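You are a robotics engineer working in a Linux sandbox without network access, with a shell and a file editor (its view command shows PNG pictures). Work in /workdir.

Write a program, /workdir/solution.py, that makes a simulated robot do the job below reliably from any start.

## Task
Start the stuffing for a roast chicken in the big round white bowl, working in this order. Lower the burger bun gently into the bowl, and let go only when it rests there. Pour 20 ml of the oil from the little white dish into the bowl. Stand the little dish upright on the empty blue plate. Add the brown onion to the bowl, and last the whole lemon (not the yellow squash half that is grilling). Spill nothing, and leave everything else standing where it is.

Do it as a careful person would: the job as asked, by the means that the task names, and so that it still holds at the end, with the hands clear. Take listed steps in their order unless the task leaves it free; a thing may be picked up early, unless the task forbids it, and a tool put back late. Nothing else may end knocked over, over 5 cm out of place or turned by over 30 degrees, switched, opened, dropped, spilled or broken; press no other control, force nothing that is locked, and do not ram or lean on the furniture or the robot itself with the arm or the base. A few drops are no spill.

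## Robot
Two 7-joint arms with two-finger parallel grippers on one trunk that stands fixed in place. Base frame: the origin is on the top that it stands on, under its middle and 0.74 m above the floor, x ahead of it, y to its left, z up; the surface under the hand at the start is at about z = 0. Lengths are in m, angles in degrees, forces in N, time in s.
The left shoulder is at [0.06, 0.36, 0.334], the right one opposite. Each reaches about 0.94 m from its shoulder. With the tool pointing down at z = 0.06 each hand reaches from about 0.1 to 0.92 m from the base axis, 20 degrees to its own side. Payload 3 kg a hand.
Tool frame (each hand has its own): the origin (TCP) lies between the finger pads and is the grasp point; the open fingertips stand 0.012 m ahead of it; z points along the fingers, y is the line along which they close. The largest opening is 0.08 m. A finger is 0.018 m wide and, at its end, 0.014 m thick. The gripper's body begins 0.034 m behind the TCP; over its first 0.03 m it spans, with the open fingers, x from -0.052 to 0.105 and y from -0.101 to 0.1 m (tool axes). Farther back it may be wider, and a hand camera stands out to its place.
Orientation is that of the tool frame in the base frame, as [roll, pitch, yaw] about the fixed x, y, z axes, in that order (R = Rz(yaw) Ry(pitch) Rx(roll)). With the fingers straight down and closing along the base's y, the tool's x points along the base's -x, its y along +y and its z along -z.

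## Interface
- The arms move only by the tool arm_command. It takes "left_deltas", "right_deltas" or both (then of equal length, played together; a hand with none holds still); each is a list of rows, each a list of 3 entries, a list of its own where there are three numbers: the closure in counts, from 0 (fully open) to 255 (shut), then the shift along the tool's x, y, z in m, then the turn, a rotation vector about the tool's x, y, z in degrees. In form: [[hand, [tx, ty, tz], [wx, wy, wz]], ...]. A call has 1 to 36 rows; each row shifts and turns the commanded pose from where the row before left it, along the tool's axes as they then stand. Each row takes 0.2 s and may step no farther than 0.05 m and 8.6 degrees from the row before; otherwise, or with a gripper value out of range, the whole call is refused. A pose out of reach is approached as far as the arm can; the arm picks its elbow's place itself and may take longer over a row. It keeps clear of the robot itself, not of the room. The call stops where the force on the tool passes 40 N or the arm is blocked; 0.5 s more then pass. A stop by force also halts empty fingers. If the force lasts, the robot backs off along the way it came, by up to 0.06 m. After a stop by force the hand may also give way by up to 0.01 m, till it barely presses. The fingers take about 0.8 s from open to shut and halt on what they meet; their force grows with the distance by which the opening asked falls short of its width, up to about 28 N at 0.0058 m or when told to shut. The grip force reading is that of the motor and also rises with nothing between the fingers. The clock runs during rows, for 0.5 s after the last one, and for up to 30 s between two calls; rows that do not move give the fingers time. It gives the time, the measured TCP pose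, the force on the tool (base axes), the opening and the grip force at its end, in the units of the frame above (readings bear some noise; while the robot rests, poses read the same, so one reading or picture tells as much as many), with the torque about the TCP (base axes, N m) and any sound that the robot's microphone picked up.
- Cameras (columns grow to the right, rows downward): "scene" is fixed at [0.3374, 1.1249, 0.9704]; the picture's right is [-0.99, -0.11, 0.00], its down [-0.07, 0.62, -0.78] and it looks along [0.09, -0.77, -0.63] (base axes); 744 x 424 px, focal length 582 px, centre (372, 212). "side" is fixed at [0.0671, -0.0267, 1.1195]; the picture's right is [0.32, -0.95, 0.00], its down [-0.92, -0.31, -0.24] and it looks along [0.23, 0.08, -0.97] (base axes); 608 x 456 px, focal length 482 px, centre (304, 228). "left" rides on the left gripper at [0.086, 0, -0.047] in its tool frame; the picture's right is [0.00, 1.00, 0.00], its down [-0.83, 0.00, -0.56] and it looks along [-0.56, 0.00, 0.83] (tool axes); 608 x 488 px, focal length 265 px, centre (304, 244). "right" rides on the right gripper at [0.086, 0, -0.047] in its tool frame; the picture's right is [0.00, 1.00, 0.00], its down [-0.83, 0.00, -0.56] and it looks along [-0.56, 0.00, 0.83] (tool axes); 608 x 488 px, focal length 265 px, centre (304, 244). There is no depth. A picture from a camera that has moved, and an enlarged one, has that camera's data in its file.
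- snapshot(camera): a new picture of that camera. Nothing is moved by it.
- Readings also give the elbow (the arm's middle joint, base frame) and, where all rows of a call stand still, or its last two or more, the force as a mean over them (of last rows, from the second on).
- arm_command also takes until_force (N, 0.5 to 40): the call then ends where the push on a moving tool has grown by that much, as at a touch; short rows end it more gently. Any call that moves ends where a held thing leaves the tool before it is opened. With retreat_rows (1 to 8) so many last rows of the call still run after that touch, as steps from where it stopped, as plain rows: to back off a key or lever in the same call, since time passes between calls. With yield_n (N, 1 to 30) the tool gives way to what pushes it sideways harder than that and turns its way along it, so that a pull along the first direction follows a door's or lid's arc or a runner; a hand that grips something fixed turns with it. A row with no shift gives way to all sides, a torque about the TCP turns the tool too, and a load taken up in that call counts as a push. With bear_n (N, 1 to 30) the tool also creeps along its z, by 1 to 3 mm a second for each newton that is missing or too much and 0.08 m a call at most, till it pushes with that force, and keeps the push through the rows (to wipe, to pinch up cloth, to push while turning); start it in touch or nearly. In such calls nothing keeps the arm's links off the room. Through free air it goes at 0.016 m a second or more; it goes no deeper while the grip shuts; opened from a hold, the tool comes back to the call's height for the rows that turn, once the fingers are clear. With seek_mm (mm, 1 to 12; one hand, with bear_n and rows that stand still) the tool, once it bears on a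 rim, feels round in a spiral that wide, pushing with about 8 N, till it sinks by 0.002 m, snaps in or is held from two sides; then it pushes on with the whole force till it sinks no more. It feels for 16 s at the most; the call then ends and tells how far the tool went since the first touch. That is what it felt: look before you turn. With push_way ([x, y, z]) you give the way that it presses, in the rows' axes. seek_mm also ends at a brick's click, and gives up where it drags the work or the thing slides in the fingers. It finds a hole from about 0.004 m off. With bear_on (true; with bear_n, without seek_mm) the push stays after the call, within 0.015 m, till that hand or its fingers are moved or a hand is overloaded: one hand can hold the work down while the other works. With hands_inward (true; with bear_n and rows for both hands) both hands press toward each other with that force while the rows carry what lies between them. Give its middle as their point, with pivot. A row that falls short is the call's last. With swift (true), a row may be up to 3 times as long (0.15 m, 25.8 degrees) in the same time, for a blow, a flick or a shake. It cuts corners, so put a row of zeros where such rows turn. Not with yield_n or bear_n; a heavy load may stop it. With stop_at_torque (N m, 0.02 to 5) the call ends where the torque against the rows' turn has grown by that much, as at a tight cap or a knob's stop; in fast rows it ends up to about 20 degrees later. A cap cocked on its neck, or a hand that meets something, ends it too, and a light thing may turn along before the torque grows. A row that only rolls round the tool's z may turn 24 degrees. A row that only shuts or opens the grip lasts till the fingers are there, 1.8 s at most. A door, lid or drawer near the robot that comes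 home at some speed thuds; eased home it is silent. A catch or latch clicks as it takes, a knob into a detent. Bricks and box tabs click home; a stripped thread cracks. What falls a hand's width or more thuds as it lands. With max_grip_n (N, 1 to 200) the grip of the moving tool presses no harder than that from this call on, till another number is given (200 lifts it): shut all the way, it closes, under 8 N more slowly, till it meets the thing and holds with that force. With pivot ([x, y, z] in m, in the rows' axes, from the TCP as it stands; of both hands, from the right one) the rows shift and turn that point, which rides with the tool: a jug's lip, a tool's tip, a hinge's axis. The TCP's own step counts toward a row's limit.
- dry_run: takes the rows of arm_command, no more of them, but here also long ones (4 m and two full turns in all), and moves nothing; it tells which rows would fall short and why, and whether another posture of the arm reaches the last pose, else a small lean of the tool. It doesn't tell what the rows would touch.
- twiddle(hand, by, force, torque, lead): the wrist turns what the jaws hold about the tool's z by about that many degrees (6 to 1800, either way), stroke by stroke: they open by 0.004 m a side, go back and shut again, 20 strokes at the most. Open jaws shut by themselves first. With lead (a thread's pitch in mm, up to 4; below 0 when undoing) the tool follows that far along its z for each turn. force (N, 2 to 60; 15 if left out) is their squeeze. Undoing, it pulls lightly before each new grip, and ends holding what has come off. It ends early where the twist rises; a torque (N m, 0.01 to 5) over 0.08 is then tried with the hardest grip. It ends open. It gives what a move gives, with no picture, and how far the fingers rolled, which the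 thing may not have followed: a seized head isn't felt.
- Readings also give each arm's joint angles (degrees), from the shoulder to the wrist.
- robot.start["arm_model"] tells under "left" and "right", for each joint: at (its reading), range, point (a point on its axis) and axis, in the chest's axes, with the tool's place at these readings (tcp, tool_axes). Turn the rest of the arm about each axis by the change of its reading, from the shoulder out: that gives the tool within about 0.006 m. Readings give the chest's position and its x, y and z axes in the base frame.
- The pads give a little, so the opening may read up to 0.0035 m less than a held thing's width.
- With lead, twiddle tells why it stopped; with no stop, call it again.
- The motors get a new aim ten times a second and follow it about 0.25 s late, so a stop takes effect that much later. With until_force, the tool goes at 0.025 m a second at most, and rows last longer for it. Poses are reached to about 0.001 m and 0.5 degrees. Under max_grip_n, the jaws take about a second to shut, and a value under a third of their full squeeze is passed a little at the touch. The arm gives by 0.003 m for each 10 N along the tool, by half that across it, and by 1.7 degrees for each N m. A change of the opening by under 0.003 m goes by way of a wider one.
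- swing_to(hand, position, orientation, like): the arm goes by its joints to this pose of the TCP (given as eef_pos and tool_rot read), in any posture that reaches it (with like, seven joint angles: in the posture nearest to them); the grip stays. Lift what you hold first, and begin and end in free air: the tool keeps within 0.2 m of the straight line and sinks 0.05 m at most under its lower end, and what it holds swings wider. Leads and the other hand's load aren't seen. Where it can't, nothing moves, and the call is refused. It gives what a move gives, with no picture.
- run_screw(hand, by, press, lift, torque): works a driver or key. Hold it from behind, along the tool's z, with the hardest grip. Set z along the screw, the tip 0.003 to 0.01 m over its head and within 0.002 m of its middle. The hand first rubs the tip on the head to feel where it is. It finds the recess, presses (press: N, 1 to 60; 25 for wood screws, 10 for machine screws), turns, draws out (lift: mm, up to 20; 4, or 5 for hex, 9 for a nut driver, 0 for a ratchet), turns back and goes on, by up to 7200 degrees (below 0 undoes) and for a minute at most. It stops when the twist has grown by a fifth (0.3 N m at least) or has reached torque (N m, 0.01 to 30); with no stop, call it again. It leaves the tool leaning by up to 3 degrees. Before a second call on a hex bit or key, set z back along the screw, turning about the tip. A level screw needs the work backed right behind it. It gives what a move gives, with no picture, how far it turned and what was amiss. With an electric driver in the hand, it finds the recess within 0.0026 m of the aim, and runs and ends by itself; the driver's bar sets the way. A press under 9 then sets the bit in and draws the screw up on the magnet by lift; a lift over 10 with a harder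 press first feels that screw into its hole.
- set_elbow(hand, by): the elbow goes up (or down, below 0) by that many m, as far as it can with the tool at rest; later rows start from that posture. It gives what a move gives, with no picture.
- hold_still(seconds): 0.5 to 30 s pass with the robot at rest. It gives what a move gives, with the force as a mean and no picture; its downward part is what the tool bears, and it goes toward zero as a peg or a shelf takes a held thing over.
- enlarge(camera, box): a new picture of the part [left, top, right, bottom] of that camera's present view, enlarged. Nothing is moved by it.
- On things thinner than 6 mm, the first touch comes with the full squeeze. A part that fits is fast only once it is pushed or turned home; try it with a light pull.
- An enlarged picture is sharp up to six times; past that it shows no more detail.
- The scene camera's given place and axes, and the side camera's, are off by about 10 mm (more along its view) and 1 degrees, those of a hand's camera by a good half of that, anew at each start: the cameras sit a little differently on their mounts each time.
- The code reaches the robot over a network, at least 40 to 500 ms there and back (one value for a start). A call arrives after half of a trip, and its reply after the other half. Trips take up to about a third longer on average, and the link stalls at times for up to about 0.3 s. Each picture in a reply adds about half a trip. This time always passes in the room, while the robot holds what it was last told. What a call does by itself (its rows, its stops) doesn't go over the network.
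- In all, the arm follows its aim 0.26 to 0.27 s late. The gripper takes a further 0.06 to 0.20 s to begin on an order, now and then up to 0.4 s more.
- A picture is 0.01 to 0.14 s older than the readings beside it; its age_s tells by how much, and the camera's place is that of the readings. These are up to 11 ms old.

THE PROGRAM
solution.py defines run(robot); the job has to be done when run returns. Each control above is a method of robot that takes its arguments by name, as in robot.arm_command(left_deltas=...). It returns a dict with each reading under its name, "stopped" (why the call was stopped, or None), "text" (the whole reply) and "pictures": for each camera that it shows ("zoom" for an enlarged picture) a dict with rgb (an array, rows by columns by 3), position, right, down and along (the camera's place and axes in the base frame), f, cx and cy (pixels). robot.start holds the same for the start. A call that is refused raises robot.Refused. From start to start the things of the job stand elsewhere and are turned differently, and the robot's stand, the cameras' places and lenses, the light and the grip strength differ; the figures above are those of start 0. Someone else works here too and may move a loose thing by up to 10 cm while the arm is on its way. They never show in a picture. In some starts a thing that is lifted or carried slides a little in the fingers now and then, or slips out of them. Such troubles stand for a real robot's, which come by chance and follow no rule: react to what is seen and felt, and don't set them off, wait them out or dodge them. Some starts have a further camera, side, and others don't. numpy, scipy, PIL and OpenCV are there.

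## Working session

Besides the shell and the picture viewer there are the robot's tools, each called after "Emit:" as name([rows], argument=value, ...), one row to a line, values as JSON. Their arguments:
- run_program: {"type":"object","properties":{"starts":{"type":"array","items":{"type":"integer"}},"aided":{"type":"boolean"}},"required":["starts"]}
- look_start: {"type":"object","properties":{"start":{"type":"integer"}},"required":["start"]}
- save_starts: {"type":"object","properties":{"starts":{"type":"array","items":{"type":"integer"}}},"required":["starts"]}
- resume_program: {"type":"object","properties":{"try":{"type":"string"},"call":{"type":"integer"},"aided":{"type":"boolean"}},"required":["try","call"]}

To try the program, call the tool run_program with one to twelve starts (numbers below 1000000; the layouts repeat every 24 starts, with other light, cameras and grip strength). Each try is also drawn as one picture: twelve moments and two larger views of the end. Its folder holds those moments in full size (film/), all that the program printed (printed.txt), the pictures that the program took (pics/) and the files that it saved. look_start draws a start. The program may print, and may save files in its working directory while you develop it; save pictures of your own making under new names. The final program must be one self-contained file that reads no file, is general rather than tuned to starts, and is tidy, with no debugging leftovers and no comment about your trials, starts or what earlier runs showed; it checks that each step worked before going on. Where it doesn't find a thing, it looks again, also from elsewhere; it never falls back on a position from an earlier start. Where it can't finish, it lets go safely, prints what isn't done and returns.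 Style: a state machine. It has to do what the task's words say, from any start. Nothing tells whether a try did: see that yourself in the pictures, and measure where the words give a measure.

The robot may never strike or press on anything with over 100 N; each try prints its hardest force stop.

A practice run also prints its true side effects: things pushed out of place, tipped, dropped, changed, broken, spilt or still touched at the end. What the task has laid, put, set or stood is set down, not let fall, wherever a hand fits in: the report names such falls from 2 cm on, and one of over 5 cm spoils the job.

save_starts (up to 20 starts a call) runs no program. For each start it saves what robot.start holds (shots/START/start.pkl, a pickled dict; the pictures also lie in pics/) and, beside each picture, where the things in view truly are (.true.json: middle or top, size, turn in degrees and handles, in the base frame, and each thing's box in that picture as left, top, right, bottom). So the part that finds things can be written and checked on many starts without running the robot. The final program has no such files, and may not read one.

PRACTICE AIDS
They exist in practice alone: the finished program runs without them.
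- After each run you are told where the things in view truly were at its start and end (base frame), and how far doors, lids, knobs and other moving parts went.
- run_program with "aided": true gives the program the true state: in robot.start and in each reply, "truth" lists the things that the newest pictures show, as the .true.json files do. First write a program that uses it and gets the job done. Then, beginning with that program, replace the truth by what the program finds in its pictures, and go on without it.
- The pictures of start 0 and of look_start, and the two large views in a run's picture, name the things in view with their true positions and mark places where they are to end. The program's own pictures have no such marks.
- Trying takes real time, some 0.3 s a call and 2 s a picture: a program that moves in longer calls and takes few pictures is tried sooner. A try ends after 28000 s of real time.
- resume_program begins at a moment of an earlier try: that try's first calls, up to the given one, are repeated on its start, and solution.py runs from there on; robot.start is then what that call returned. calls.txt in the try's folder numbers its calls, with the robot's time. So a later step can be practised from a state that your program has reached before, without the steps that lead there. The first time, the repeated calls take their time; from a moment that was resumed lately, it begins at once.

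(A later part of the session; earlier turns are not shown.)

Emit:
run_program(starts=[9,14,6], aided=true)

```text
start 9: the program ran to its end; ended at 528 s after 221 calls; force stops 0; side effects: none; picture: runs/031_start9/film.png
truly, at the start (base frame, m): burger bun middle [0.37, 0.228, 0.138]; white vegetable bowl middle [0.667, -0.127, 0.033], turned 77.0 degrees; white oil dish middle [0.453, -0.092, 0.015], turned 133.0 degrees; blue meat plate middle [0.63, 0.21, 0.013], turned -90.0 degrees; onion middle [0.316, 0.357, 0.039], turned -98.0 degrees; lemon middle [0.258, 0.105, 0.029]; yellow squash half middle [0.537, 0.48, 0.209], turned -90.0 degrees; lid middle [0.7, -0.43, 0.282], turned -70.0 degrees; thick chicken breast middle [0.608, 0.585, 0.216]; pepper mill middle [0.72, -0.35, 0.09], turned -90.0 degrees; salt shaker middle [0.63, -0.34, 0.044], turned -90.0 degrees; barbecue sauce bottle flip lid middle [0.43, -0.44, 0.2], turned to -0.0 degrees (shut 0.0, open 150.0); olive oil bottle middle [0.7, -0.43, 0.144], turned -70.0 degrees; drink can middle [0.37, 0.23, 0.058], turned -90.0 degrees; dial middle [0.55, -0.43, 0.048], turned to 0.0 degrees (shut 0.0, open 355.0); cast iron grate middle [0.615, 0.682, 0.193], turned -85.0 degrees
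truly, at the end (base frame, m): burger bun middle [0.369, 0.224, 0.138]; white vegetable bowl middle [0.667, -0.127, 0.033], turned 77.0 degrees; white oil dish middle [0.453, -0.092, 0.015], turned 133.0 degrees; blue meat plate middle [0.63, 0.21, 0.013], turned -90.0 degrees; onion middle [0.316, 0.357, 0.039], turned -98.0 degrees; lemon middle [0.258, 0.105, 0.029]; drink can middle [0.37, 0.23, 0.058], turned -90.0 degrees; yellow squash half middle [0.537, 0.48, 0.209], turned -90.0 degrees; thick chicken breast middle [0.608, 0.585, 0.216]; cast iron grate middle [0.615, 0.682, 0.193], turned -85.0 degrees; gas grill middle [0.615, 0.682, 0.103], turned -85.0 degrees
truly, parts that move: barbecue sauce bottle flip lid turns from 0 (shut) to 150 (open) degrees: -0 at the start, -0 to -0 on the way, -0 at the end; dial turns from 0 (shut) to 355 (open) degrees: 0 at the start, 0 to 0 on the way, 0 at the end
bun ...................
lemon ...............

start 14: the program ran to its end; ended at 530 s after 237 calls; force stops 0; side effects: none; picture: runs/031_start14/film.png
truly, at the start (base frame, m): burger bun middle [0.37, 0.128, 0.138]; white vegetable bowl middle [0.654, -0.231, 0.033], turned -106.0 degrees; white oil dish middle [0.456, -0.256, 0.015], turned 168.0 degrees; blue meat plate middle [0.63, 0.11, 0.013], turned -90.0 degrees; onion middle [0.277, 0.339, 0.039], turned -60.0 degrees; lemon middle [0.419, -0.068, 0.029]; lid middle [0.7, -0.53, 0.282], turned -70.0 degrees; barbecue sauce bottle flip lid middle [0.43, -0.54, 0.2], turned to -0.0 degrees (shut 0.0, open 150.0); yellow squash half middle [0.537, 0.38, 0.209], turned -90.0 degrees; olive oil bottle middle [0.7, -0.53, 0.144], turned -70.0 degrees; pepper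 mill middle [0.72, -0.45, 0.09], turned -90.0 degrees; salt shaker middle [0.63, -0.44, 0.044], turned -90.0 degrees; barbecue sauce bottle middle [0.43, -0.54, 0.098], turned -10.0 degrees; dial middle [0.55, -0.53, 0.048], turned to 0.0 degrees (shut 0.0, open 355.0); thick chicken breast middle [0.608, 0.485, 0.216]; drink can middle [0.37, 0.13, 0.058], turned -90.0 degrees
truly, at the end (base frame, m): burger bun middle [0.372, 0.125, 0.138]; white vegetable bowl middle [0.654, -0.231, 0.033], turned -106.0 degrees; white oil dish middle [0.456, -0.256, 0.015], turned 168.0 degrees; blue meat plate middle [0.63, 0.11, 0.013], turned -90.0 degrees; onion middle [0.277, 0.339, 0.039], turned -60.0 degrees; lemon middle [0.42, -0.067, 0.029]; drink can middle [0.37, 0.13, 0.058], turned -90.0 degrees; thick chicken breast middle [0.608, 0.485, 0.216]; yellow squash half middle [0.537, 0.38, 0.209], turned -90.0 degrees; cast iron grate middle [0.615, 0.582, 0.193], turned -85.0 degrees; gas grill middle [0.615, 0.582, 0.103], turned -85.0 degrees; salt shaker middle [0.63, -0.44, 0.044], turned -90.0 degrees
truly, parts that move: barbecue sauce bottle flip lid turns from 0 (shut) to 150 (open) degrees: -0 at the start, -0 to -0 on the way, -0 at the end; dial turns from 0 (shut) to 355 (open) degrees: 0 at the start, 0 to 0 on the way, 0 at the end
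bun ....................
lemon .................

start 6: the program ran to its end; ended at 524 s after 211 calls; force stops 0; side effects: none; picture: runs/031_start6/film.png
truly, at the start (base frame, m): burger bun middle [0.32, 0.078, 0.138]; white vegetable bowl middle [0.615, -0.233, 0.033], turned -101.0 degrees; white oil dish middle [0.413, -0.255, 0.015], turned 41.0 degrees; blue meat plate middle [0.58, 0.06, 0.013], turned -90.0 degrees; onion middle [0.209, 0.236, 0.039], turned 87.0 degrees; lemon middle [0.275, -0.124, 0.029]; lid middle [0.65, -0.58, 0.282], turned -70.0 degrees; pepper mill middle [0.67, -0.5, 0.09], turned -90.0 degrees; barbecue sauce bottle flip lid middle [0.38, -0.59, 0.2], turned to -0.0 degrees (shut 0.0, open 150.0); olive oil bottle middle [0.65, -0.58, 0.144], turned -70.0 degrees; thick chicken breast middle [0.558, 0.435, 0.216]; salt shaker middle [0.58, -0.49, 0.044], turned -90.0 degrees; short tongs middle [0.818, 0.154, 0.019], turned 175.0 degrees; dial middle [0.5, -0.58, 0.048], turned to 0.0 degrees (shut 0.0, open 355.0); barbecue sauce bottle middle [0.38, -0.59, 0.098], turned -10.0 degrees; drink can middle [0.32, 0.08, 0.058], turned -90.0 degrees
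truly, at the end (base frame, m): burger bun middle [0.32, 0.075, 0.138]; white vegetable bowl middle [0.615, -0.233, 0.033], turned -101.0 degrees; white oil dish middle [0.413, -0.255, 0.015], turned 41.0 degrees; blue meat plate middle [0.58, 0.06, 0.013], turned -90.0 degrees; onion middle [0.209, 0.236, 0.039], turned 87.0 degrees; lemon middle [0.273, -0.124, 0.029]; drink can middle [0.32, 0.08, 0.058], turned -90.0 degrees; chicken strip middle [0.549, 0.558, 0.206]; thick chicken breast middle [0.558, 0.435, 0.216]; cast iron grate middle [0.565, 0.532, 0.193], turned -85.0 degrees; flat chicken breast middle [0.566, 0.641, 0.21]; courgette piece middle [0.483, 0.711, 0.21], turned -96.0 degrees; yellow squash half middle [0.487, 0.33, 0.209], turned -90.0 degrees; courgette piece middle [0.539, 0.719, 0.212], turned -82.0 degrees; courgette piece middle [0.608, 0.739, 0.21], turned -88.0 degrees; gas grill middle [0.565, 0.532, 0.103], turned -85.0 degrees
truly, parts that move: barbecue sauce bottle flip lid turns from 0 (shut) to 150 (open) degrees: -0 at the start, -0 to -0 on the way, -0 at the end; dial turns from 0 (shut) to 355 (open) degrees: 0 at the start, 0 to 0 on the way, 0 at the end
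bun ..................
lemon ..............
```

```bash
cd /workdir && cat dev/build.sh && wc -l dev/src/* && cat dev/src/h_job.py
```

```text
#!/bin/bash
# build.sh [extra files...]
cd /workdir; cat dev/src/*.py "$@" > solution.py; python3 -m py_compile solution.py && wc -l solution.py; rm -rf __pycache__
   21 dev/src/a_head.py
  161 dev/src/b_geom.py
   72 dev/src/c_shapes.py
  257 dev/src/d_vision.py
   57 dev/src/e_mount.py
   53 dev/src/e_oil.py
   71 dev/src/f_room.py
  177 dev/src/g_plan.py
  461 dev/src/h_job.py
 1330 total


# ---------------------------------------------------------------- the job

SURVEY = {"left": [(15, 0.58, 0.46, 0, 20), (45, 0.55, 0.46, 0, 25), (30, 0.38, 0.46, 0, 30),
                   (-5, 0.38, 0.46, 0, 30), (0, 0.62, 0.48, 165, 0), (28, 0.66, 0.46, 150, 0)],
          "right": [(12, 0.36, 0.46, 0, 30), (-25, 0.42, 0.46, 0, 30), (0, 0.58, 0.46, 0, 20),
                    (35, 0.58, 0.46, 0, 22), (20, 0.64, 0.46, 140, 0), (-14, 0.6, 0.5, 165, 0)]}
ASIDE = {"left": (-20, 0.47, 0.5, 105, -5), "right": (-35, 0.47, 0.5, 110, -5)}
STEPS = {"bun": "the bun is not in the bowl", "oil": "the oil is not poured", "dish": "the dish is not on the plate",
         "onion": "the onion is not in the bowl", "lemon": "the lemon is not in the bowl"}
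BRISK, STEADY, SLOW, CREEP = (0.047, 8.0), (0.025, 5.0), (0.008, 2.0), (0.0012, 0.8)      # m and degrees a row
OIL_WANTED = 20.0               # ml
MOVED = 0.012                   # a thing that is seen farther than this from its place has been moved
MOST_STATES, MOST_SETBACKS = 60, 7


class Setback(Exception):
    """A step did not go as planned."""


class Job:
    """The state machine: each state is a method that returns the next one."""

    def __init__(self, robot):
        self.robot = robot
        self.arms = [Arm(robot.start, name) for name in HANDS]
        self.eyes = {arm: Eye(robot.start["pictures"][arm.name], arm.pose) for arm in self.arms}
        aside = [arm.imagined(arm.around(*ASIDE[arm.name])) for arm in self.arms]
        self.robot_parts = {arm.name: robot_parts(arm, other) for arm, other in zip(self.arms, aside[::-1])}
        self.room = {"table": Post(np.zeros(3), 9.0, 0.0)}
        self.todo, self.failed_grips, self.setbacks = list(STEPS), [], 0
        self.arm, self.held = self.arms[0], None
        self.oil_to_keep, self.tilt = None, np.interp(OIL_WANTED, *TILT_TO_KEEP)

    def run(self):
        state = self.survey
        for turn in itertools.count():
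            if turn == MOST_STATES or self.setbacks == MOST_SETBACKS:
                state = self.give_up
            try:
                state = state()
            except (Setback, self.robot.Refused) as trouble:
                print(f"{state.__name__}: {trouble}")
                self.setbacks += 1
                state = None if state == self.give_up else self.recover
            if state is None:
                break
        print("Not done: " + "; ".join(STEPS[step] for step in self.todo) if self.todo else "The job is done.")

    # ---- moving

    def note(self, reply):
        for arm in self.arms:
            arm.read(reply)
        return reply

    def play(self, ways, pace=BRISK, eased=False, **options):
        """Lead arms through their poses together; tells why the robot stopped early, if it did."""
        ways = {arm: way or [arm.aim] for arm, way in ways.items()}
        rows = {arm: arm.rows(arm.aim, way, arm.opening, *pace, eased) for arm, way in ways.items()}
        count = max(len(each) for each in rows.values())
        for each in rows.values():
            each += [[each[-1][0], [0.0] * 3, [0.0] * 3]] * (count - len(each))
        for first in range(0, count, 36):
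            deltas = {arm.name + "_deltas": each[first:first + 36] for arm, each in rows.items()}
            stopped = self.note(self.robot.arm_command(**deltas, **options))["stopped"]
            if stopped:
                break
        for arm, way in ways.items():
            short = length(arm.pose[:3] - way[-1][:3]) > 0.01 or np.abs(axes(arm.pose) - axes(way[-1])).max() > 0.06
            stopped = stopped or ("the arm fell short" if short else None)
            arm.aim = arm.pose if stopped else way[-1]
        self.check_hold(stopped)
        return stopped

    def move(self, way, pace=BRISK, eased=False, **options):
        stopped = self.play({self.arm: list(way)}, pace, eased, **options)
        if stopped:
            raise Setback(stopped)

    def feel(self, way, force, pace=CREEP):
        """Go slowly until something is touched; tells whether that happened."""
        return bool(self.play({self.arm: list(way)}, pace, until_force=force))

    def rest(self, seconds=0.5):
        """Stand still; tells the mean upward force on the working hand."""
        reply = self.note(self.robot.hold_still(seconds=seconds))
        for arm in self.arms:
            arm.aim = arm.pose
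        self.check_hold()
        return reply[self.arm.name + "_mean force"][2]

    def swing(self, arm, goal):
        """Take an empty hand up clear of the table, then by its joints to a high pose, the elbow up."""
        if np.abs(goal - arm.aim).max() < 1 and length(goal[:3] - arm.aim[:3]) < 0.01:
            return
        if arm.aim[2] < HIGH - 0.03:
            above = np.r_[arm.over(arm.aim[:3])[:3], arm.aim[3], 0.0, 0.0]
            self.play({arm: way_over(arm, above, hand_balls(WIDEST), self.obstacles(arm))})
        if arm.pose[2] < HIGH - 0.08:
            raise Setback("the hand did not come clear of the table")
        turn = Rotation.from_matrix(axes(goal)).as_euler("xyz", degrees=True)
        like = np.degrees(arm.imagined(goal).joints)
        self.note(self.robot.swing_to(hand=arm.name, position=goal[:3].tolist(), orientation=turn.tolist(),
                                      like=like.tolist()))
        arm.aim = arm.pose

    def stand_aside(self, arm):
        self.swing(arm, arm.around(*ASIDE[arm.name]))

    def obstacles(self, arm, *without):
        return [each for name, each in self.room.items() if name not in without] + self.robot_parts[arm.name]

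    def balls(self):
        if self.held:
            return np.r_[hand_balls(self.arm.gap), self.held.balls()]
        return hand_balls(self.arm.opening)

    def travel(self, goal):
        way = way_over(self.arm, goal, self.balls(), self.obstacles(self.arm))
        self.move(way, STEADY if self.held else BRISK, eased=True)

    # ---- gripping

    def squeeze(self, name):
        """Shut the fingers on a thing; tells whether they came snug, if need be by pressing a little harder."""
        arm, grip = self.arm, GRIPS[name]
        if name == "dish":
            arm.opening = 0.005          # so that its thin wall is not met with the full squeeze
            self.play({arm: []}, max_grip_n=grip.force)
        arm.opening = 0.0
        for force in (1.0, 1.0, 1.15, 1.3, 1.5) if name == "bun" else (1.0, 1.0):
            self.play({arm: []}, max_grip_n=force * grip.force)
            self.rest(1.5)
            if grip.thinnest < arm.gap < grip.snug:
                return True
        return False

    def take(self, name):
        """Take hold of the thing between the fingers; where they catch too deep, try again a little farther back."""
        for _ in range(3):
            if self.squeeze(name):
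                self.held = Held(self.room.pop(name), self.arm.pose)
                return
            if name != "dish" or self.arm.gap < GRIPS[name].thinnest:
                break
            self.arm.opening = GRIPS[name].opening
            self.play({self.arm: []})
            self.move([backed(self.arm.aim, 0.0015)], CREEP)
        raise Setback(f"the fingers did not shut snugly on the {name}")

    def check_hold(self, stopped=None):
        if self.held and (self.arm.gap < GRIPS[self.held.name].thinnest or "left the tool" in (stopped or "")):
            lost = self.let_go()
            raise Setback(f"the {lost} is not between the fingers")

    def let_go(self):
        """Note the held thing as lying where it is; tells its name."""
        held, self.held = self.held, None
        self.room[held.name] = held.thing(self.arm.pose)
        return held.name

    def set_down(self, pose):
        """Lower the held thing about to this pose until it is borne, open the fingers and draw back."""
        arm = self.arm
        if not (self.feel([shifted(pose, 0.012 * UP)], 2.0, SLOW) or self.feel([shifted(pose, -0.03 * UP)], 2.0)):
            raise Setback(f"the {self.held.name} did not come to rest")
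        arm.opening = min(GRIPS[self.let_go()].opening, arm.gap + 0.016)
        self.move([])
        self.move([backed(arm.aim, 0.04)], SLOW)
        self.move([shifted(arm.aim, 0.09 * UP)], STEADY)

    # ---- looking

    def view(self, arm):
        view = View(self.robot.snapshot(camera=arm.name)["pictures"][arm.name], self.eyes[arm], arm.gap)
        if self.held and arm is self.arm:
            self.held.watch(view)
        return view

    def look(self, name):
        """Find a thing again, with the working hand's camera or else the other; tells how it has moved."""
        self.rest()
        known = self.room[name]
        for arm in sorted(self.arms, key=lambda arm: arm is not self.arm):
            view = self.view(arm)
            seen = find_again(view, known)
            if seen:
                moved = known.take_in(seen, view.position)
                for rider in self.riders(name):
                    self.room[rider].at[:2] += moved[:2]
                return moved
        return None

    def seek(self, name):
        """Look for a thing from higher up, and from other sides."""
        start = self.arm.aim
        high = np.r_[self.arm.over(start[:3])[:2], 0.36, start[3:]]
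        turn = 50.0 * np.sign(self.arm.over(start[:3])[3] + 45.0 * self.arm.inward - start[3])
        for pose in (high, high + [0, 0, 0, turn, 0, 0], high + [0, 0, 0.06, 2 * turn, 0, 0]):
            self.travel(pose)
            if self.look(name) is not None:
                return
        raise Setback(f"the {name} is not in sight")

    def riders(self, name):
        """What goes along when this thing is moved."""
        if name == "bun":
            return ["can"] if self.room["bun"].at[2] > 0.1 else []
        return [each for each in GRIPS if each not in self.todo and GOALS[each] == name]

    def at_goal(self, name):
        return apart(self.room[name].at, self.room[GOALS[name]].at) < 0.7 * RIMS[GOALS[name]][0]

    # ---- planning

    def onward(self, held):
        """The stations that a held thing still has to go to: the target and what else is met there, and the routes."""
        bowl = self.room["bowl"]
        if held.name == "bun":
            yield ("bowl", "table"), lay_routes(held, bowl)
        elif held.name == "dish":
            if "oil" in self.todo:
                yield ("bowl", "bun"), pour_routes(held, bowl, self.room["bun"], self.tilt)
            yield ("plate", "table"), stand_routes(held, self.room["plate"])
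        else:
            inside = self.riders("bowl")
            yield ("bowl", *inside), add_routes(held, bowl, [self.room[food] for food in inside])

    def grip_costs(self, arm, name):
        """The routes to a thing and their costs for an arm, with what follows counted in."""
        thing = self.room[name]
        routes, dislike = grip_routes(thing)
        balls, sides = hand_balls(GRIPS[name].opening), np.sign(routes[:, -1, 5])
        cost = effort(arm, routes, balls, self.obstacles(arm, name, *self.riders(name))) + dislike
        for failed in self.failed_grips:
            cost += np.exp(-length(routes[:, 0, :3] - failed[:3]) / 0.05 - np.abs(wrap(routes[:, 0, 3] - failed[3])) / 40)
        for side in np.unique(sides):
            for met, (further, against) in self.onward(Held(thing, routes[sides == side][0, -1])):
                there = arm.imagined(arm.over(self.room[met[0]].at))
                cost[sides == side] += np.min(effort(there, further, balls, self.obstacles(arm, name, *met)) + against)
        return routes, cost

    def reachable(self, routes, cost):
        """The cheapest route that the robot itself says it can follow."""
        arm, cost = self.arm, cost.copy()
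        for _ in range(10):
            route = arm.unwound_routes(routes[cost.argmin()])
            if cost.min() > 8:
                break
            way = way_over(arm, route[0], self.balls(), self.obstacles(arm)) + list(route[1:])
            rows = arm.rows(arm.aim, way, arm.opening, 0.12, 24.0)[:36]
            if "every row is in reach" in self.robot.dry_run(**{arm.name + "_deltas": rows})["text"]:
                return route
            cost += 2 * np.exp(-(length(wrap(routes[:, 0, 3:] - route[0, 3:])) / 25) ** 2)
        raise Setback("no way there is clear and in reach")

    def approach(self, name, route):
        """Go to the route's first two poses and look from each; gives the rest, or None if the thing has moved."""
        self.travel(route[0])
        moved = self.look(name)
        if moved is not None and length(moved) < MOVED:
            route[:, :3] += moved
            self.move(route[1:2], STEADY, eased=True)
            moved = self.look(name)
            if moved is not None and length(moved) < MOVED:
                return route[1:] + np.r_[moved, 0, 0, 0]
            self.move(route[:1], STEADY, eased=True)
            if moved is None and (moved := self.look(name)) is not None and length(moved) < MOVED:
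                self.move(route[1:2], STEADY, eased=True)
                return route[1:] + np.r_[moved, 0, 0, 0]
        if moved is None:
            self.seek(name)
        return None

    def deliver(self):
        """Bring the held thing close to its next station; gives the route's last poses, or None to plan anew."""
        met, (routes, dislike) = next(self.onward(self.held))
        cost = effort(self.arm, routes, self.balls(), self.obstacles(self.arm, *met)) + dislike
        return self.approach(met[0], self.reachable(routes, cost))

    def renewed(self, route):
        """The same last poses of a route, for the dish as it sits in the fingers now."""
        routes = self.arm.unwound_routes(next(self.onward(self.held))[1][0])[:, -len(route):]
        return routes[np.abs(routes[:, -1, 3] - route[-1, 3]).argmin()]

    # ---- states

    def survey(self):
        """Look over the table with both hands, each time from a little elsewhere, and find the things and the clutter."""
        views = {arm: [] for arm in self.arms}
        elsewhere = np.array([0, 0.03, 0, 12, 4]) * (0, 1, -1)[self.setbacks % 3]
        for arm in self.arms:
            arm.opening = WIDEST
        self.play({arm: [at_height(arm.aim, max(HIGH, arm.aim[2]))] for arm in self.arms})
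        for k in range(len(SURVEY["left"])):
            self.play({arm: [arm.around(*SURVEY[arm.name][k] + elsewhere)] for arm in self.arms})
            for arm in self.arms:
                views[arm].append(self.view(arm))
        for arm in self.arms:
            self.eyes[arm].shift += shift_by_pads(views[arm])
        views = sum(views.values(), [])
        for view in views:
            view.place()
        sightings = {name: seen for name in SHAPES if (seen := agreed(views, name))}
        found = reconcile(sightings, list(self.eyes.values())) if sightings else {}
        for view in views:
            view.place()
        for name in FOODS:
            if name not in found and "bowl" in found and (thing := find_in_bowl(views, name, found["bowl"])):
                found[name] = thing
        missing = [name for name in SHAPES if name not in found and (name in self.todo or name not in GRIPS)]
        if missing:
            raise Setback("not found: " + ", ".join(missing))
        self.room.update(found)
        self.room["clutter"] = Clutter(views, [self.room[name] for name in SHAPES])
        bun = self.room["bun"]
        if bun.at[2] > 0.1:
            self.room["can"] = Post(bun.at.copy(), 0.033, bun.at[2] - bun.shape.seat)
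        return self.next_step

    def next_step(self):
        if not self.todo:
            return self.finish
        step = self.todo[0]
        if self.held:
            return {"bun": self.lay_bun, "oil": self.pour, "dish": self.stand_dish}.get(step, self.add)
        if step != "oil" and self.at_goal(step):
            self.todo.remove(step)
            return self.next_step
        return self.pick

    def pick(self):
        name = "dish" if self.todo[0] == "oil" else self.todo[0]
        at = self.room[name].at
        self.arm = arm = min(self.arms, key=lambda arm: self.grip_costs(arm.imagined(arm.over(at)), name)[1].min())
        self.stand_aside(self.arms[arm is self.arms[0]])
        self.swing(arm, arm.over(at))
        arm.opening = GRIPS[name].opening
        if self.look(name) is None:
            self.seek(name)
        planned = self.reachable(*self.grip_costs(arm, name))
        route = self.approach(name, planned)
        if route is None:
            return self.pick
        self.failed_grips.append(planned[0])
        self.feel(route, 4.0, SLOW)
        if length(arm.pose[:3] - route[-1, :3]) > 0.005:
            raise Setback(f"something was touched on the way to the {name}")
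        self.take(name)
        self.move([shifted(arm.aim, 0.08 * UP)], SLOW, eased=True)
        if name == "dish":
            self.view(arm)
            if self.held.offset[2] - self.held.gripped[0][2] > 0.005:
                return self.put_back
        self.failed_grips.clear()
        return self.next_step

    def put_back(self):
        """Return the held thing to where it was taken from."""
        held = self.held
        self.travel(shifted(held.taken_at, 0.08 * UP))
        self.set_down(held.taken_at)
        self.room[held.name].at[2] = held.taken_from[2]
        return self.next_step

    def lay_bun(self):
        route = self.deliver()
        if route is None:
            return self.lay_bun
        arm, bowl = self.arm, self.room["bowl"]
        self.feel(route[1:], 2.0)
        for _ in range(4):
            if self.rest(2.5) > -0.1:
                break
            self.feel([shifted(arm.aim, -0.003 * UP)], 2.0)
        else:
            raise Setback("the bowl did not take the bun's weight")
        upper = axes(arm.aim)[:, 1] * np.sign(axes(arm.aim)[2, 1])
        self.let_go()
        self.room["bun"] = Thing("bun", bowl.at + 0.033 * heading(bearing(arm.aim[:3] - bowl.at)) + 0.036 * UP, doubt=0.01)
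        for arm.opening in np.arange(arm.gap + 0.007, 0.052, 0.007):
            self.move([shifted(arm.aim, 0.0035 * upper)])       # the lower finger stays where it is, off the wall
        self.move([backed(arm.aim, 0.04)], (0.002, 1.0))
        self.move([backed(arm.aim, 0.13)], STEADY)
        return self.inspect

    def pour(self):
        route = self.deliver()
        if route is None:
            return self.pour
        oil = self.held.oil
        if self.oil_to_keep is None:
            if not oil:
                raise Setback("the oil in the dish is not to be seen")
            self.oil_to_keep = 35.0 - OIL_WANTED
            self.tilt = np.interp(self.oil_to_keep, *TILT_TO_KEEP)
        route = self.renewed(route)
        self.move(route[:2], SLOW)
        self.move(route[2:], (0.002, 1.0))
        self.rest(13.0)
        self.move(route[1::-1], (0.008, 3.0))
        self.rest(2.0)
        oil.clear()
        self.view(self.arm)
        if oil and oil[0] > self.oil_to_keep + 6.0:
            self.tilt += np.interp(self.oil_to_keep, *TILT_TO_KEEP) - np.interp(oil[0], *TILT_TO_KEEP)
            return self.pour
        self.todo.remove("oil")
        return self.next_step

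    def stand_dish(self):
        route = self.deliver()
        if route is None:
            return self.stand_dish
        self.set_down(self.renewed(route)[-1])
        return self.inspect

    def add(self):
        route = self.deliver()
        if route is None:
            return self.add
        self.set_down(route[-1])
        return self.inspect

    def inspect(self):
        """See where the thing has come to rest."""
        if self.look(self.todo[0]) is None:
            self.seek(self.todo[0])
        return self.next_step

    def recover(self):
        """Get clear of things after a setback; what is no longer held is looked for anew."""
        arm = self.arm
        self.rest()
        if not self.held and arm.opening < 0.01:
            arm.opening = min(WIDEST, max(arm.gap, 0.004) + 0.016)
            self.play({arm: []})
        if arm.aim[2] < 0.25:
            self.play({arm: [backed(arm.aim, 0.04), shifted(backed(arm.aim, 0.04), 0.06 * UP)]}, SLOW)
        if self.held:
            return self.next_step
        for arm in self.arms:
            self.stand_aside(arm)
        for arm in self.arms:
            self.swing(arm, arm.around(*SURVEY[arm.name][0]))
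        return self.survey

    def give_up(self):
        if self.held:
            self.put_back()
        return self.finish()

    def finish(self):
        for arm in self.arms:
            self.stand_aside(arm)


def run(robot):
    Job(robot).run()
```

```bash
cd /workdir && cat dev/src/g_plan.py dev/src/e_oil.py
```

```text
# ---------------------------------------------------------------- planning

Grip = namedtuple("Grip", "opening force snug thinnest standoff")     # snug: the widest gap of a good hold
GRIPS = {"bun": Grip(0.068, 3.0, 0.026, 0.01, 0.05), "dish": Grip(0.02, 8.0, 0.0065, 0.0012, 0.035),
         "onion": Grip(0.08, 15.0, 0.078, 0.055, 0.055), "lemon": Grip(0.08, 15.0, 0.075, 0.042, 0.05)}
AROUND = np.arange(0.0, 360.0, 10.0)
PITCHES = (0.0, -20.0, 20.0)
ONION_GRIPS = ((42.0, 0.007), (32.0, 0.011), (-22.0, 0.015), (0.0, 0.018))     # pitch, and how far back its tip keeps the hand
RIM_LEAN = 16.0                 # the slope of the dish's wall
TILT_TO_KEEP = ((4.0, 10.0, 15.0, 24.0, 35.0), (43.5, 36.7, 32.2, 25.5, 19.0))      # ml, and the dish's tilt that keeps them
PLATE_FLOOR = 0.006
LAY_STEPS = ((60, 0.05, 0.22), (55, 0.055, 0.135), (50, 0.055, 0.09), (40, 0.056, 0.079), (30, 0.058, 0.071))


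def hand_balls(gap):
    """Fingers, body, camera and wrist as balls (x, y, z, radius) in the tool frame."""
    fingers = [(x, side * (gap / 2 + size), z, size) for side in (-1, 1) for x in (-0.003, 0.003)
               for z, size in ((0.005, 0.007), (-0.005, 0.007), (-0.015, 0.01), (-0.026, 0.013))]
    palm = [(x, y, -0.05, 0.016) for x in (-0.008, 0.008) for y in np.linspace(-0.086, 0.086, 9)]
    body = [(0.0, y, -0.075, 0.032) for y in np.linspace(-0.072, 0.072, 5)]
    rest = [(-0.036, 0.0, -0.062, 0.018), (0.084, 0.0, -0.056, 0.028), (0.05, 0.0, -0.08, 0.025),
            (0.0, 0.0, -0.125, 0.045), (0.0, 0.0, -0.17, 0.05), (0.0, 0.0, -0.22, 0.06)]
    return np.array(fingers + palm + body + rest)


class Held:
    """A thing in a hand, placed in the tool frame."""

    def __init__(self, thing, pose):
        self.name, self.shape, self.side = thing.name, thing.shape, np.sign(pose[5])
        self.taken_at, self.taken_from = pose, thing.at
        self.offset, self.axis = self.gripped = (thing.at - pose[:3]) @ axes(pose), thing.axis @ axes(pose)
        self.oil = []

    def thing(self, pose):
        return Thing(self.name, pose[:3] + axes(pose) @ self.offset, axes(pose) @ self.axis, doubt=0.01)

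    def watch(self, view):
        """Follow a dish's slides and read its oil in the hand's picture; mark what the held thing hides."""
        if self.name == "dish":
            offset, axis = self.gripped
            dish = fit_held_dish(view, Thing("dish", view.tcp + view.tool @ offset, view.tool @ axis))
            seen = (dish.at - view.tcp) @ view.tool, dish.axis @ view.tool
            if dish.quality > 0.35:
                slid = seen[0][2] - offset[2] > 0.003 or length(seen[1] - axis) > 0.07
                self.offset, self.axis = seen if slid else self.gripped
                if dish.axis[2] > 0.99 and (oil := oil_in(view, dish)) is not None:
                    self.oil.append(oil)
        view.hide(self.balls()[:, :3])

    def upright(self, yaw, tilt=0.0):
        """The tool's angles at which the thing stands upright, or tilts away from the fingers."""
        x, y, z = DOWNWARD @ self.axis
        return [yaw, -np.degrees(np.arcsin(x)), np.degrees(np.arctan2(y, z)) - self.side * tilt]

    def pose_with(self, point, at, angles):
        """The tool pose with these angles that brings a point of the tool frame to a place."""
        pose = np.r_[at, angles]
        return shifted(pose, -axes(pose) @ point)

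    def balls(self):
        """Points on its surface, as balls of no size."""
        spokes = Rotation.align_vectors([self.axis], [UP])[0].apply(heading(AROUND[::3]))
        points = np.concatenate([self.offset + z * self.axis + r * spokes for r, z in self.shape.outline])
        return np.c_[points, np.zeros(len(points))]


def clearances(obstacles, poses, balls):
    """The least room between the balls and each obstacle, for each pose."""
    points = poses[..., None, :3] + balls[:, :3] @ axes(poses).swapaxes(-1, -2)
    return np.stack([(each.distance(points) - balls[:, 3]).min(-1) for each in obstacles], -1)


def effort(arm, routes, balls, obstacles):
    """How awkward each route is for an arm: close to things, to its joints' ends or to its reach."""
    routes = arm.unwound_routes(routes)
    joints, worst = np.tile(arm.joints, (len(routes), 1)), np.zeros(len(routes))
    for poses in arm.between(arm.aim, routes[:, 0], np.linspace(0, 1, 9)[1:]).swapaxes(0, 1):
        joints = arm.follow(joints, poses)[0]
    for poses in routes.swapaxes(0, 1):
        joints, miss, points = arm.follow(joints, poses, 6)
        forearm = points[:, 3:4] + np.linspace(0, 1, 4)[:, None] * (points[:, 4:5] - points[:, 3:4])
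        room = np.minimum(clearances(obstacles, poses, balls),
                          np.stack([each.distance(forearm).min(1) - 0.07 for each in obstacles], -1))
        spare = np.minimum(joints - arm.low, arm.high - joints)
        stretch = length(points[:, 4] - arm.shoulder)
        worst = np.maximum(worst, np.exp(-room / 0.01).sum(1) + np.exp(-spare / 0.12).sum(1)
                           + np.exp((stretch - 0.71) / 0.015) + miss / 0.004)
    return worst + np.abs(routes[:, 0, 3] - arm.aim[3]) / 2000


def way_over(arm, goal, balls, obstacles):
    """Up, across and down to the goal, as low as is clear; it may bow inward and slant away from the other arm."""
    def raised(pose):
        away = pose[:3] - arm.shoulder * [1, -1, 1]
        rise = max(0.0, z - pose[2])
        return shifted(pose, rise * UP + slant * min(rise, 0.12) * (length(away[:2]) < 0.32) * heading(bearing(away)))

    near_start, near_goal = clearances(obstacles, np.array([arm.aim, goal]), balls) - 0.005
    tried = []
    for z, bow, slant in itertools.product(np.arange(0.2, HIGH + 0.02, 0.03), (0.0, 0.08, 0.15), (0.0, 0.5, 1.0)):
        middle = arm.between(raised(arm.aim), raised(goal), [0.5])[0]
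        middle[:3] -= bow * (apart(middle, arm.shoulder) > 0.58) * heading(bearing(middle[:3] - arm.shoulder))
        way = np.array([arm.aim, raised(arm.aim), middle, raised(goal), goal])
        poses = arm.between(way[:-1], way[1:], np.linspace(0, 1, 12)).reshape(-1, 6)
        steps = np.diff(poses, axis=0, prepend=poses[:1])
        gone = np.cumsum(length(steps[:, :2]) + 0.002 * length(steps[:, 3:]))[:, None]
        needed = np.minimum(near_start + 0.2 * gone, near_goal + 0.2 * (gone[-1] - gone))
        lack = np.max(np.minimum(needed, 0.045) - clearances(obstacles, poses, balls))
        tried.append((max(lack, 0.0) + 0.02 * z, way if bow else np.delete(way, 2, 0)))
        if lack <= 0:
            break
    way = min(tried, key=lambda each: each[0])[1]
    return [pose for last, pose in zip(way, way[1:]) if np.abs(pose - last).max() > 0.001]


def grip_routes(thing):
    """Ways in to take hold of a thing, and what speaks against each."""
    middle = np.r_[thing.at[:2], thing.shape.seat if thing.at[2] < thing.shape.seat + 0.01 else thing.at[2]]
    if thing.name == "bun":
        grips = [(leaning(middle + 0.003 * UP - 0.041 * heading(toward), toward, 78.0, side), 0.0)
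                 for toward in AROUND for side in (-1, 1)]
    elif thing.name == "dish":
        grips = [(backed(leaning(middle + 0.0178 * UP - 0.0376 * heading(toward), toward, RIM_LEAN, side), 0.012), 0.0)
                 for toward in AROUND for side in (-1, 1)]
    elif thing.name == "onion":
        grips = [(backed(np.r_[middle, yaw, pitch, 0.0], back), 100 * (back - 0.007))
                 for yaw in AROUND for pitch, back in ONION_GRIPS]
    else:
        grips = [(backed(np.r_[middle, bearing(thing.axis) + skew, pitch, 0.0], 0.002),
                  (wrap(2 * skew) / 70) ** 2 + abs(pitch) / 100)
                 for skew in AROUND if abs(wrap(2 * skew)) <= 80 for pitch in PITCHES]
    routes = [[backed(grip, 0.11), backed(grip, GRIPS[thing.name].standoff), grip] for grip, _ in grips]
    return np.array(routes), np.array([dislike for _, dislike in grips])


def lay_routes(held, bowl):
    """Ways down into the bowl with the bun: the hand rights itself as it sinks, to clear the rim."""
    return np.array([[leaning(bowl.at - out * heading(toward) + z * UP, toward, lean, held.side)
                      for lean, out, z in LAY_STEPS] for toward in AROUND]), 0.0


def pour_routes(held, bowl, bun, tilt):
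    """Ways to bring the dish's lip over the free part of the bowl and to tilt the dish about it."""
    routes, dislike = [], []
    free = heading(bearing(bowl.at - bun.at))
    for toward in AROUND:
        yaw = toward - 90.0 * held.side
        level = axes(np.r_[np.zeros(3), held.upright(yaw)])
        lip = held.offset + (0.03 * UP + held.shape.radius * heading(toward)) @ level
        spot = bowl.at + 0.042 * free - 0.008 * heading(toward)
        routes.append([held.pose_with(lip, spot + z * UP, held.upright(yaw, angle))
                       for z, angle in ((0.19, 0.0), (0.11, 0.0), (0.105, 17.0), (0.102, tilt - 5.0), (0.1, tilt))])
        dislike.append((apart(spot - held.shape.radius * heading(toward), bowl.at) / 0.1) ** 2)
    return np.array(routes), np.array(dislike)


def stand_routes(held, plate):
    """Ways down onto the middle of the plate with the dish."""
    return np.array([[held.pose_with(held.offset, plate.at + z * UP, held.upright(yaw))
                      for z in (0.14, 0.06, PLATE_FLOOR)] for yaw in AROUND]), 0.0


def add_routes(held, bowl, contents):
    """Ways down into the bowl with a round food, ending where it or the open hand would touch."""
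    spots = [bowl.at + out * heading(angle) + 0.16 * UP for out in (0.02, 0.04, 0.052, 0.064) for angle in AROUND[::2]]
    poses = np.array([held.pose_with(held.offset, spot, [yaw, pitch, 0.0])
                      for spot in spots for yaw in AROUND[::2] for pitch in PITCHES])
    balls = np.r_[held.balls()[::2], hand_balls(min(WIDEST, 2 * held.shape.radius + 0.01))]
    for _ in range(7):
        poses[:, 2] -= clearances([bowl] + contents, poses, balls).min(1)
    dislike = (poses[:, 2] + (axes(poses) @ held.offset)[:, 2]) / 0.02 + np.abs(poses[:, 4]) / 150
    best = np.argsort(dislike)[:400]
    return (np.array([[at_height(pose, 0.2), shifted(pose, 0.035 * UP), pose] for pose in poses[best]]),
            dislike[best] - dislike.min())


RIM_EDGES = ((0.039, 0.0295), (0.042, 0.028), (0.038, 0.0245))      # inner edge, outer edge, the wall just below
DISH_INSIDE = np.array([(0.0, 3.0), (20.0, 3.0), (27.5, 7.5), (33.0, 12.5), (36.2, 17.5), (38.0, 22.5), (39.0, 30.0)]) / 1000.0
OIL_AT_LEVEL = ((0.006, 0.0095, 0.0134, 0.019, 0.022), (0.0, 4.0, 15.0, 35.0, 47.0))       # m, and ml


def edge_contrast(view, image, points, along, width):
    """By how much an image is brighter to the right of curves through these points than to their left."""
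    pixels = view.pixels(points)
    tangent = view.pixels(points + 0.001 * along) - pixels
    across = width * tangent[..., ::-1] * [-1, 1] / length(tangent)[..., None]
    image = cv2.GaussianBlur(image, (0, 0), 0.5 * width)
    right, left = (ndimage.map_coordinates(image, (pixels + way * across).T[::-1], order=1).T for way in (1, -1))
    return right - left


def fit_held_dish(view, dish):
    """The dish as it sits between the fingers now, found from where it was by both edges of its rim."""
    spokes = Rotation.align_vectors([dish.axis], [UP])[0].apply(heading(np.arange(0.0, 360.0, 6.0)))
    inner, outer, wall = (dish.at + z * dish.axis + r * spokes for r, z in RIM_EDGES)
    seen = view.shows(inner)
    far = seen & (spokes @ (view.position - dish.at) < 0.02)
    points = np.r_[inner[seen], outer[far], wall[far]] - view.tcp
    along = np.cross(dish.axis, np.r_[spokes[seen], spokes[far]])
    whiteness = np.sqrt(view.colour.min(2))
    oily = cv2.GaussianBlur(np.float32(view.colour[..., 2] < 0.9 * view.colour[..., 1]), (0, 0), 2)
    doubt = np.array([0.003, 0.001, 0.008, 0.14, 0.07])           # shifts along and turns about the tool's axes
    best = np.zeros(5)
    for step, counts, width in ((0.3, (1, 1, 6, 6, 1), 4.0), (0.2, [2] * 5, 2.5), (0.08, [2] * 5, 1.5), (0.04, [2] * 5, 1.5)):
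        grid = best + step * np.array(list(itertools.product(*(range(-n, n + 1) for n in counts))))
        turns = Rotation.from_rotvec((grid * doubt)[:, 3:] @ view.tool.T[:2]).as_matrix().swapaxes(1, 2)
        shifts = view.tcp + (grid * doubt)[:, :3] @ view.tool.T
        placed = shifts[:, None] + points @ turns
        marks = edge_contrast(view, whiteness, placed[:, :len(along)], along @ turns, width)
        marks[:, seen.sum():] = np.abs(marks[:, seen.sum():])
        scores = np.tanh(marks / 0.06).mean(1) - 0.6 * view.sample(oily, placed[:, len(along):]).mean(1)
        k = np.argmax(scores - 0.004 * (grid ** 2).sum(1))
        best = grid[k]
    return Thing("dish", shifts[k] + (dish.at - view.tcp) @ turns[k], dish.axis @ turns[k], scores[k])


def oil_in(view, dish):
    """The ml of oil in a dish that is about level, told by the oil's far edge; None if that does not show."""
    spokes = Rotation.align_vectors([dish.axis], [UP])[0].apply(heading(np.arange(0.0, 360.0, 4.0)))
    spokes = spokes[spokes @ (dish.at - view.position) > 0.03]
    levels = np.arange(0.004, 0.022, 0.0001)[:, None]
    radii = np.interp(levels, *DISH_INSIDE.T[::-1])
    heights = levels - radii * spokes[:, 2] / dish.axis[2]
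    points = dish.at + heights[..., None] * dish.axis + np.interp(heights, *DISH_INSIDE.T[::-1])[..., None] * spokes
    marks = edge_contrast(view, view.colour[..., 2], points, np.cross(dish.axis, spokes), 1.5)
    scores = (np.tanh(marks / 0.1) * view.shows(points)).mean(1)
    return np.interp(levels[scores.argmax(), 0], *OIL_AT_LEVEL) if scores.max() > 0.35 else None
```

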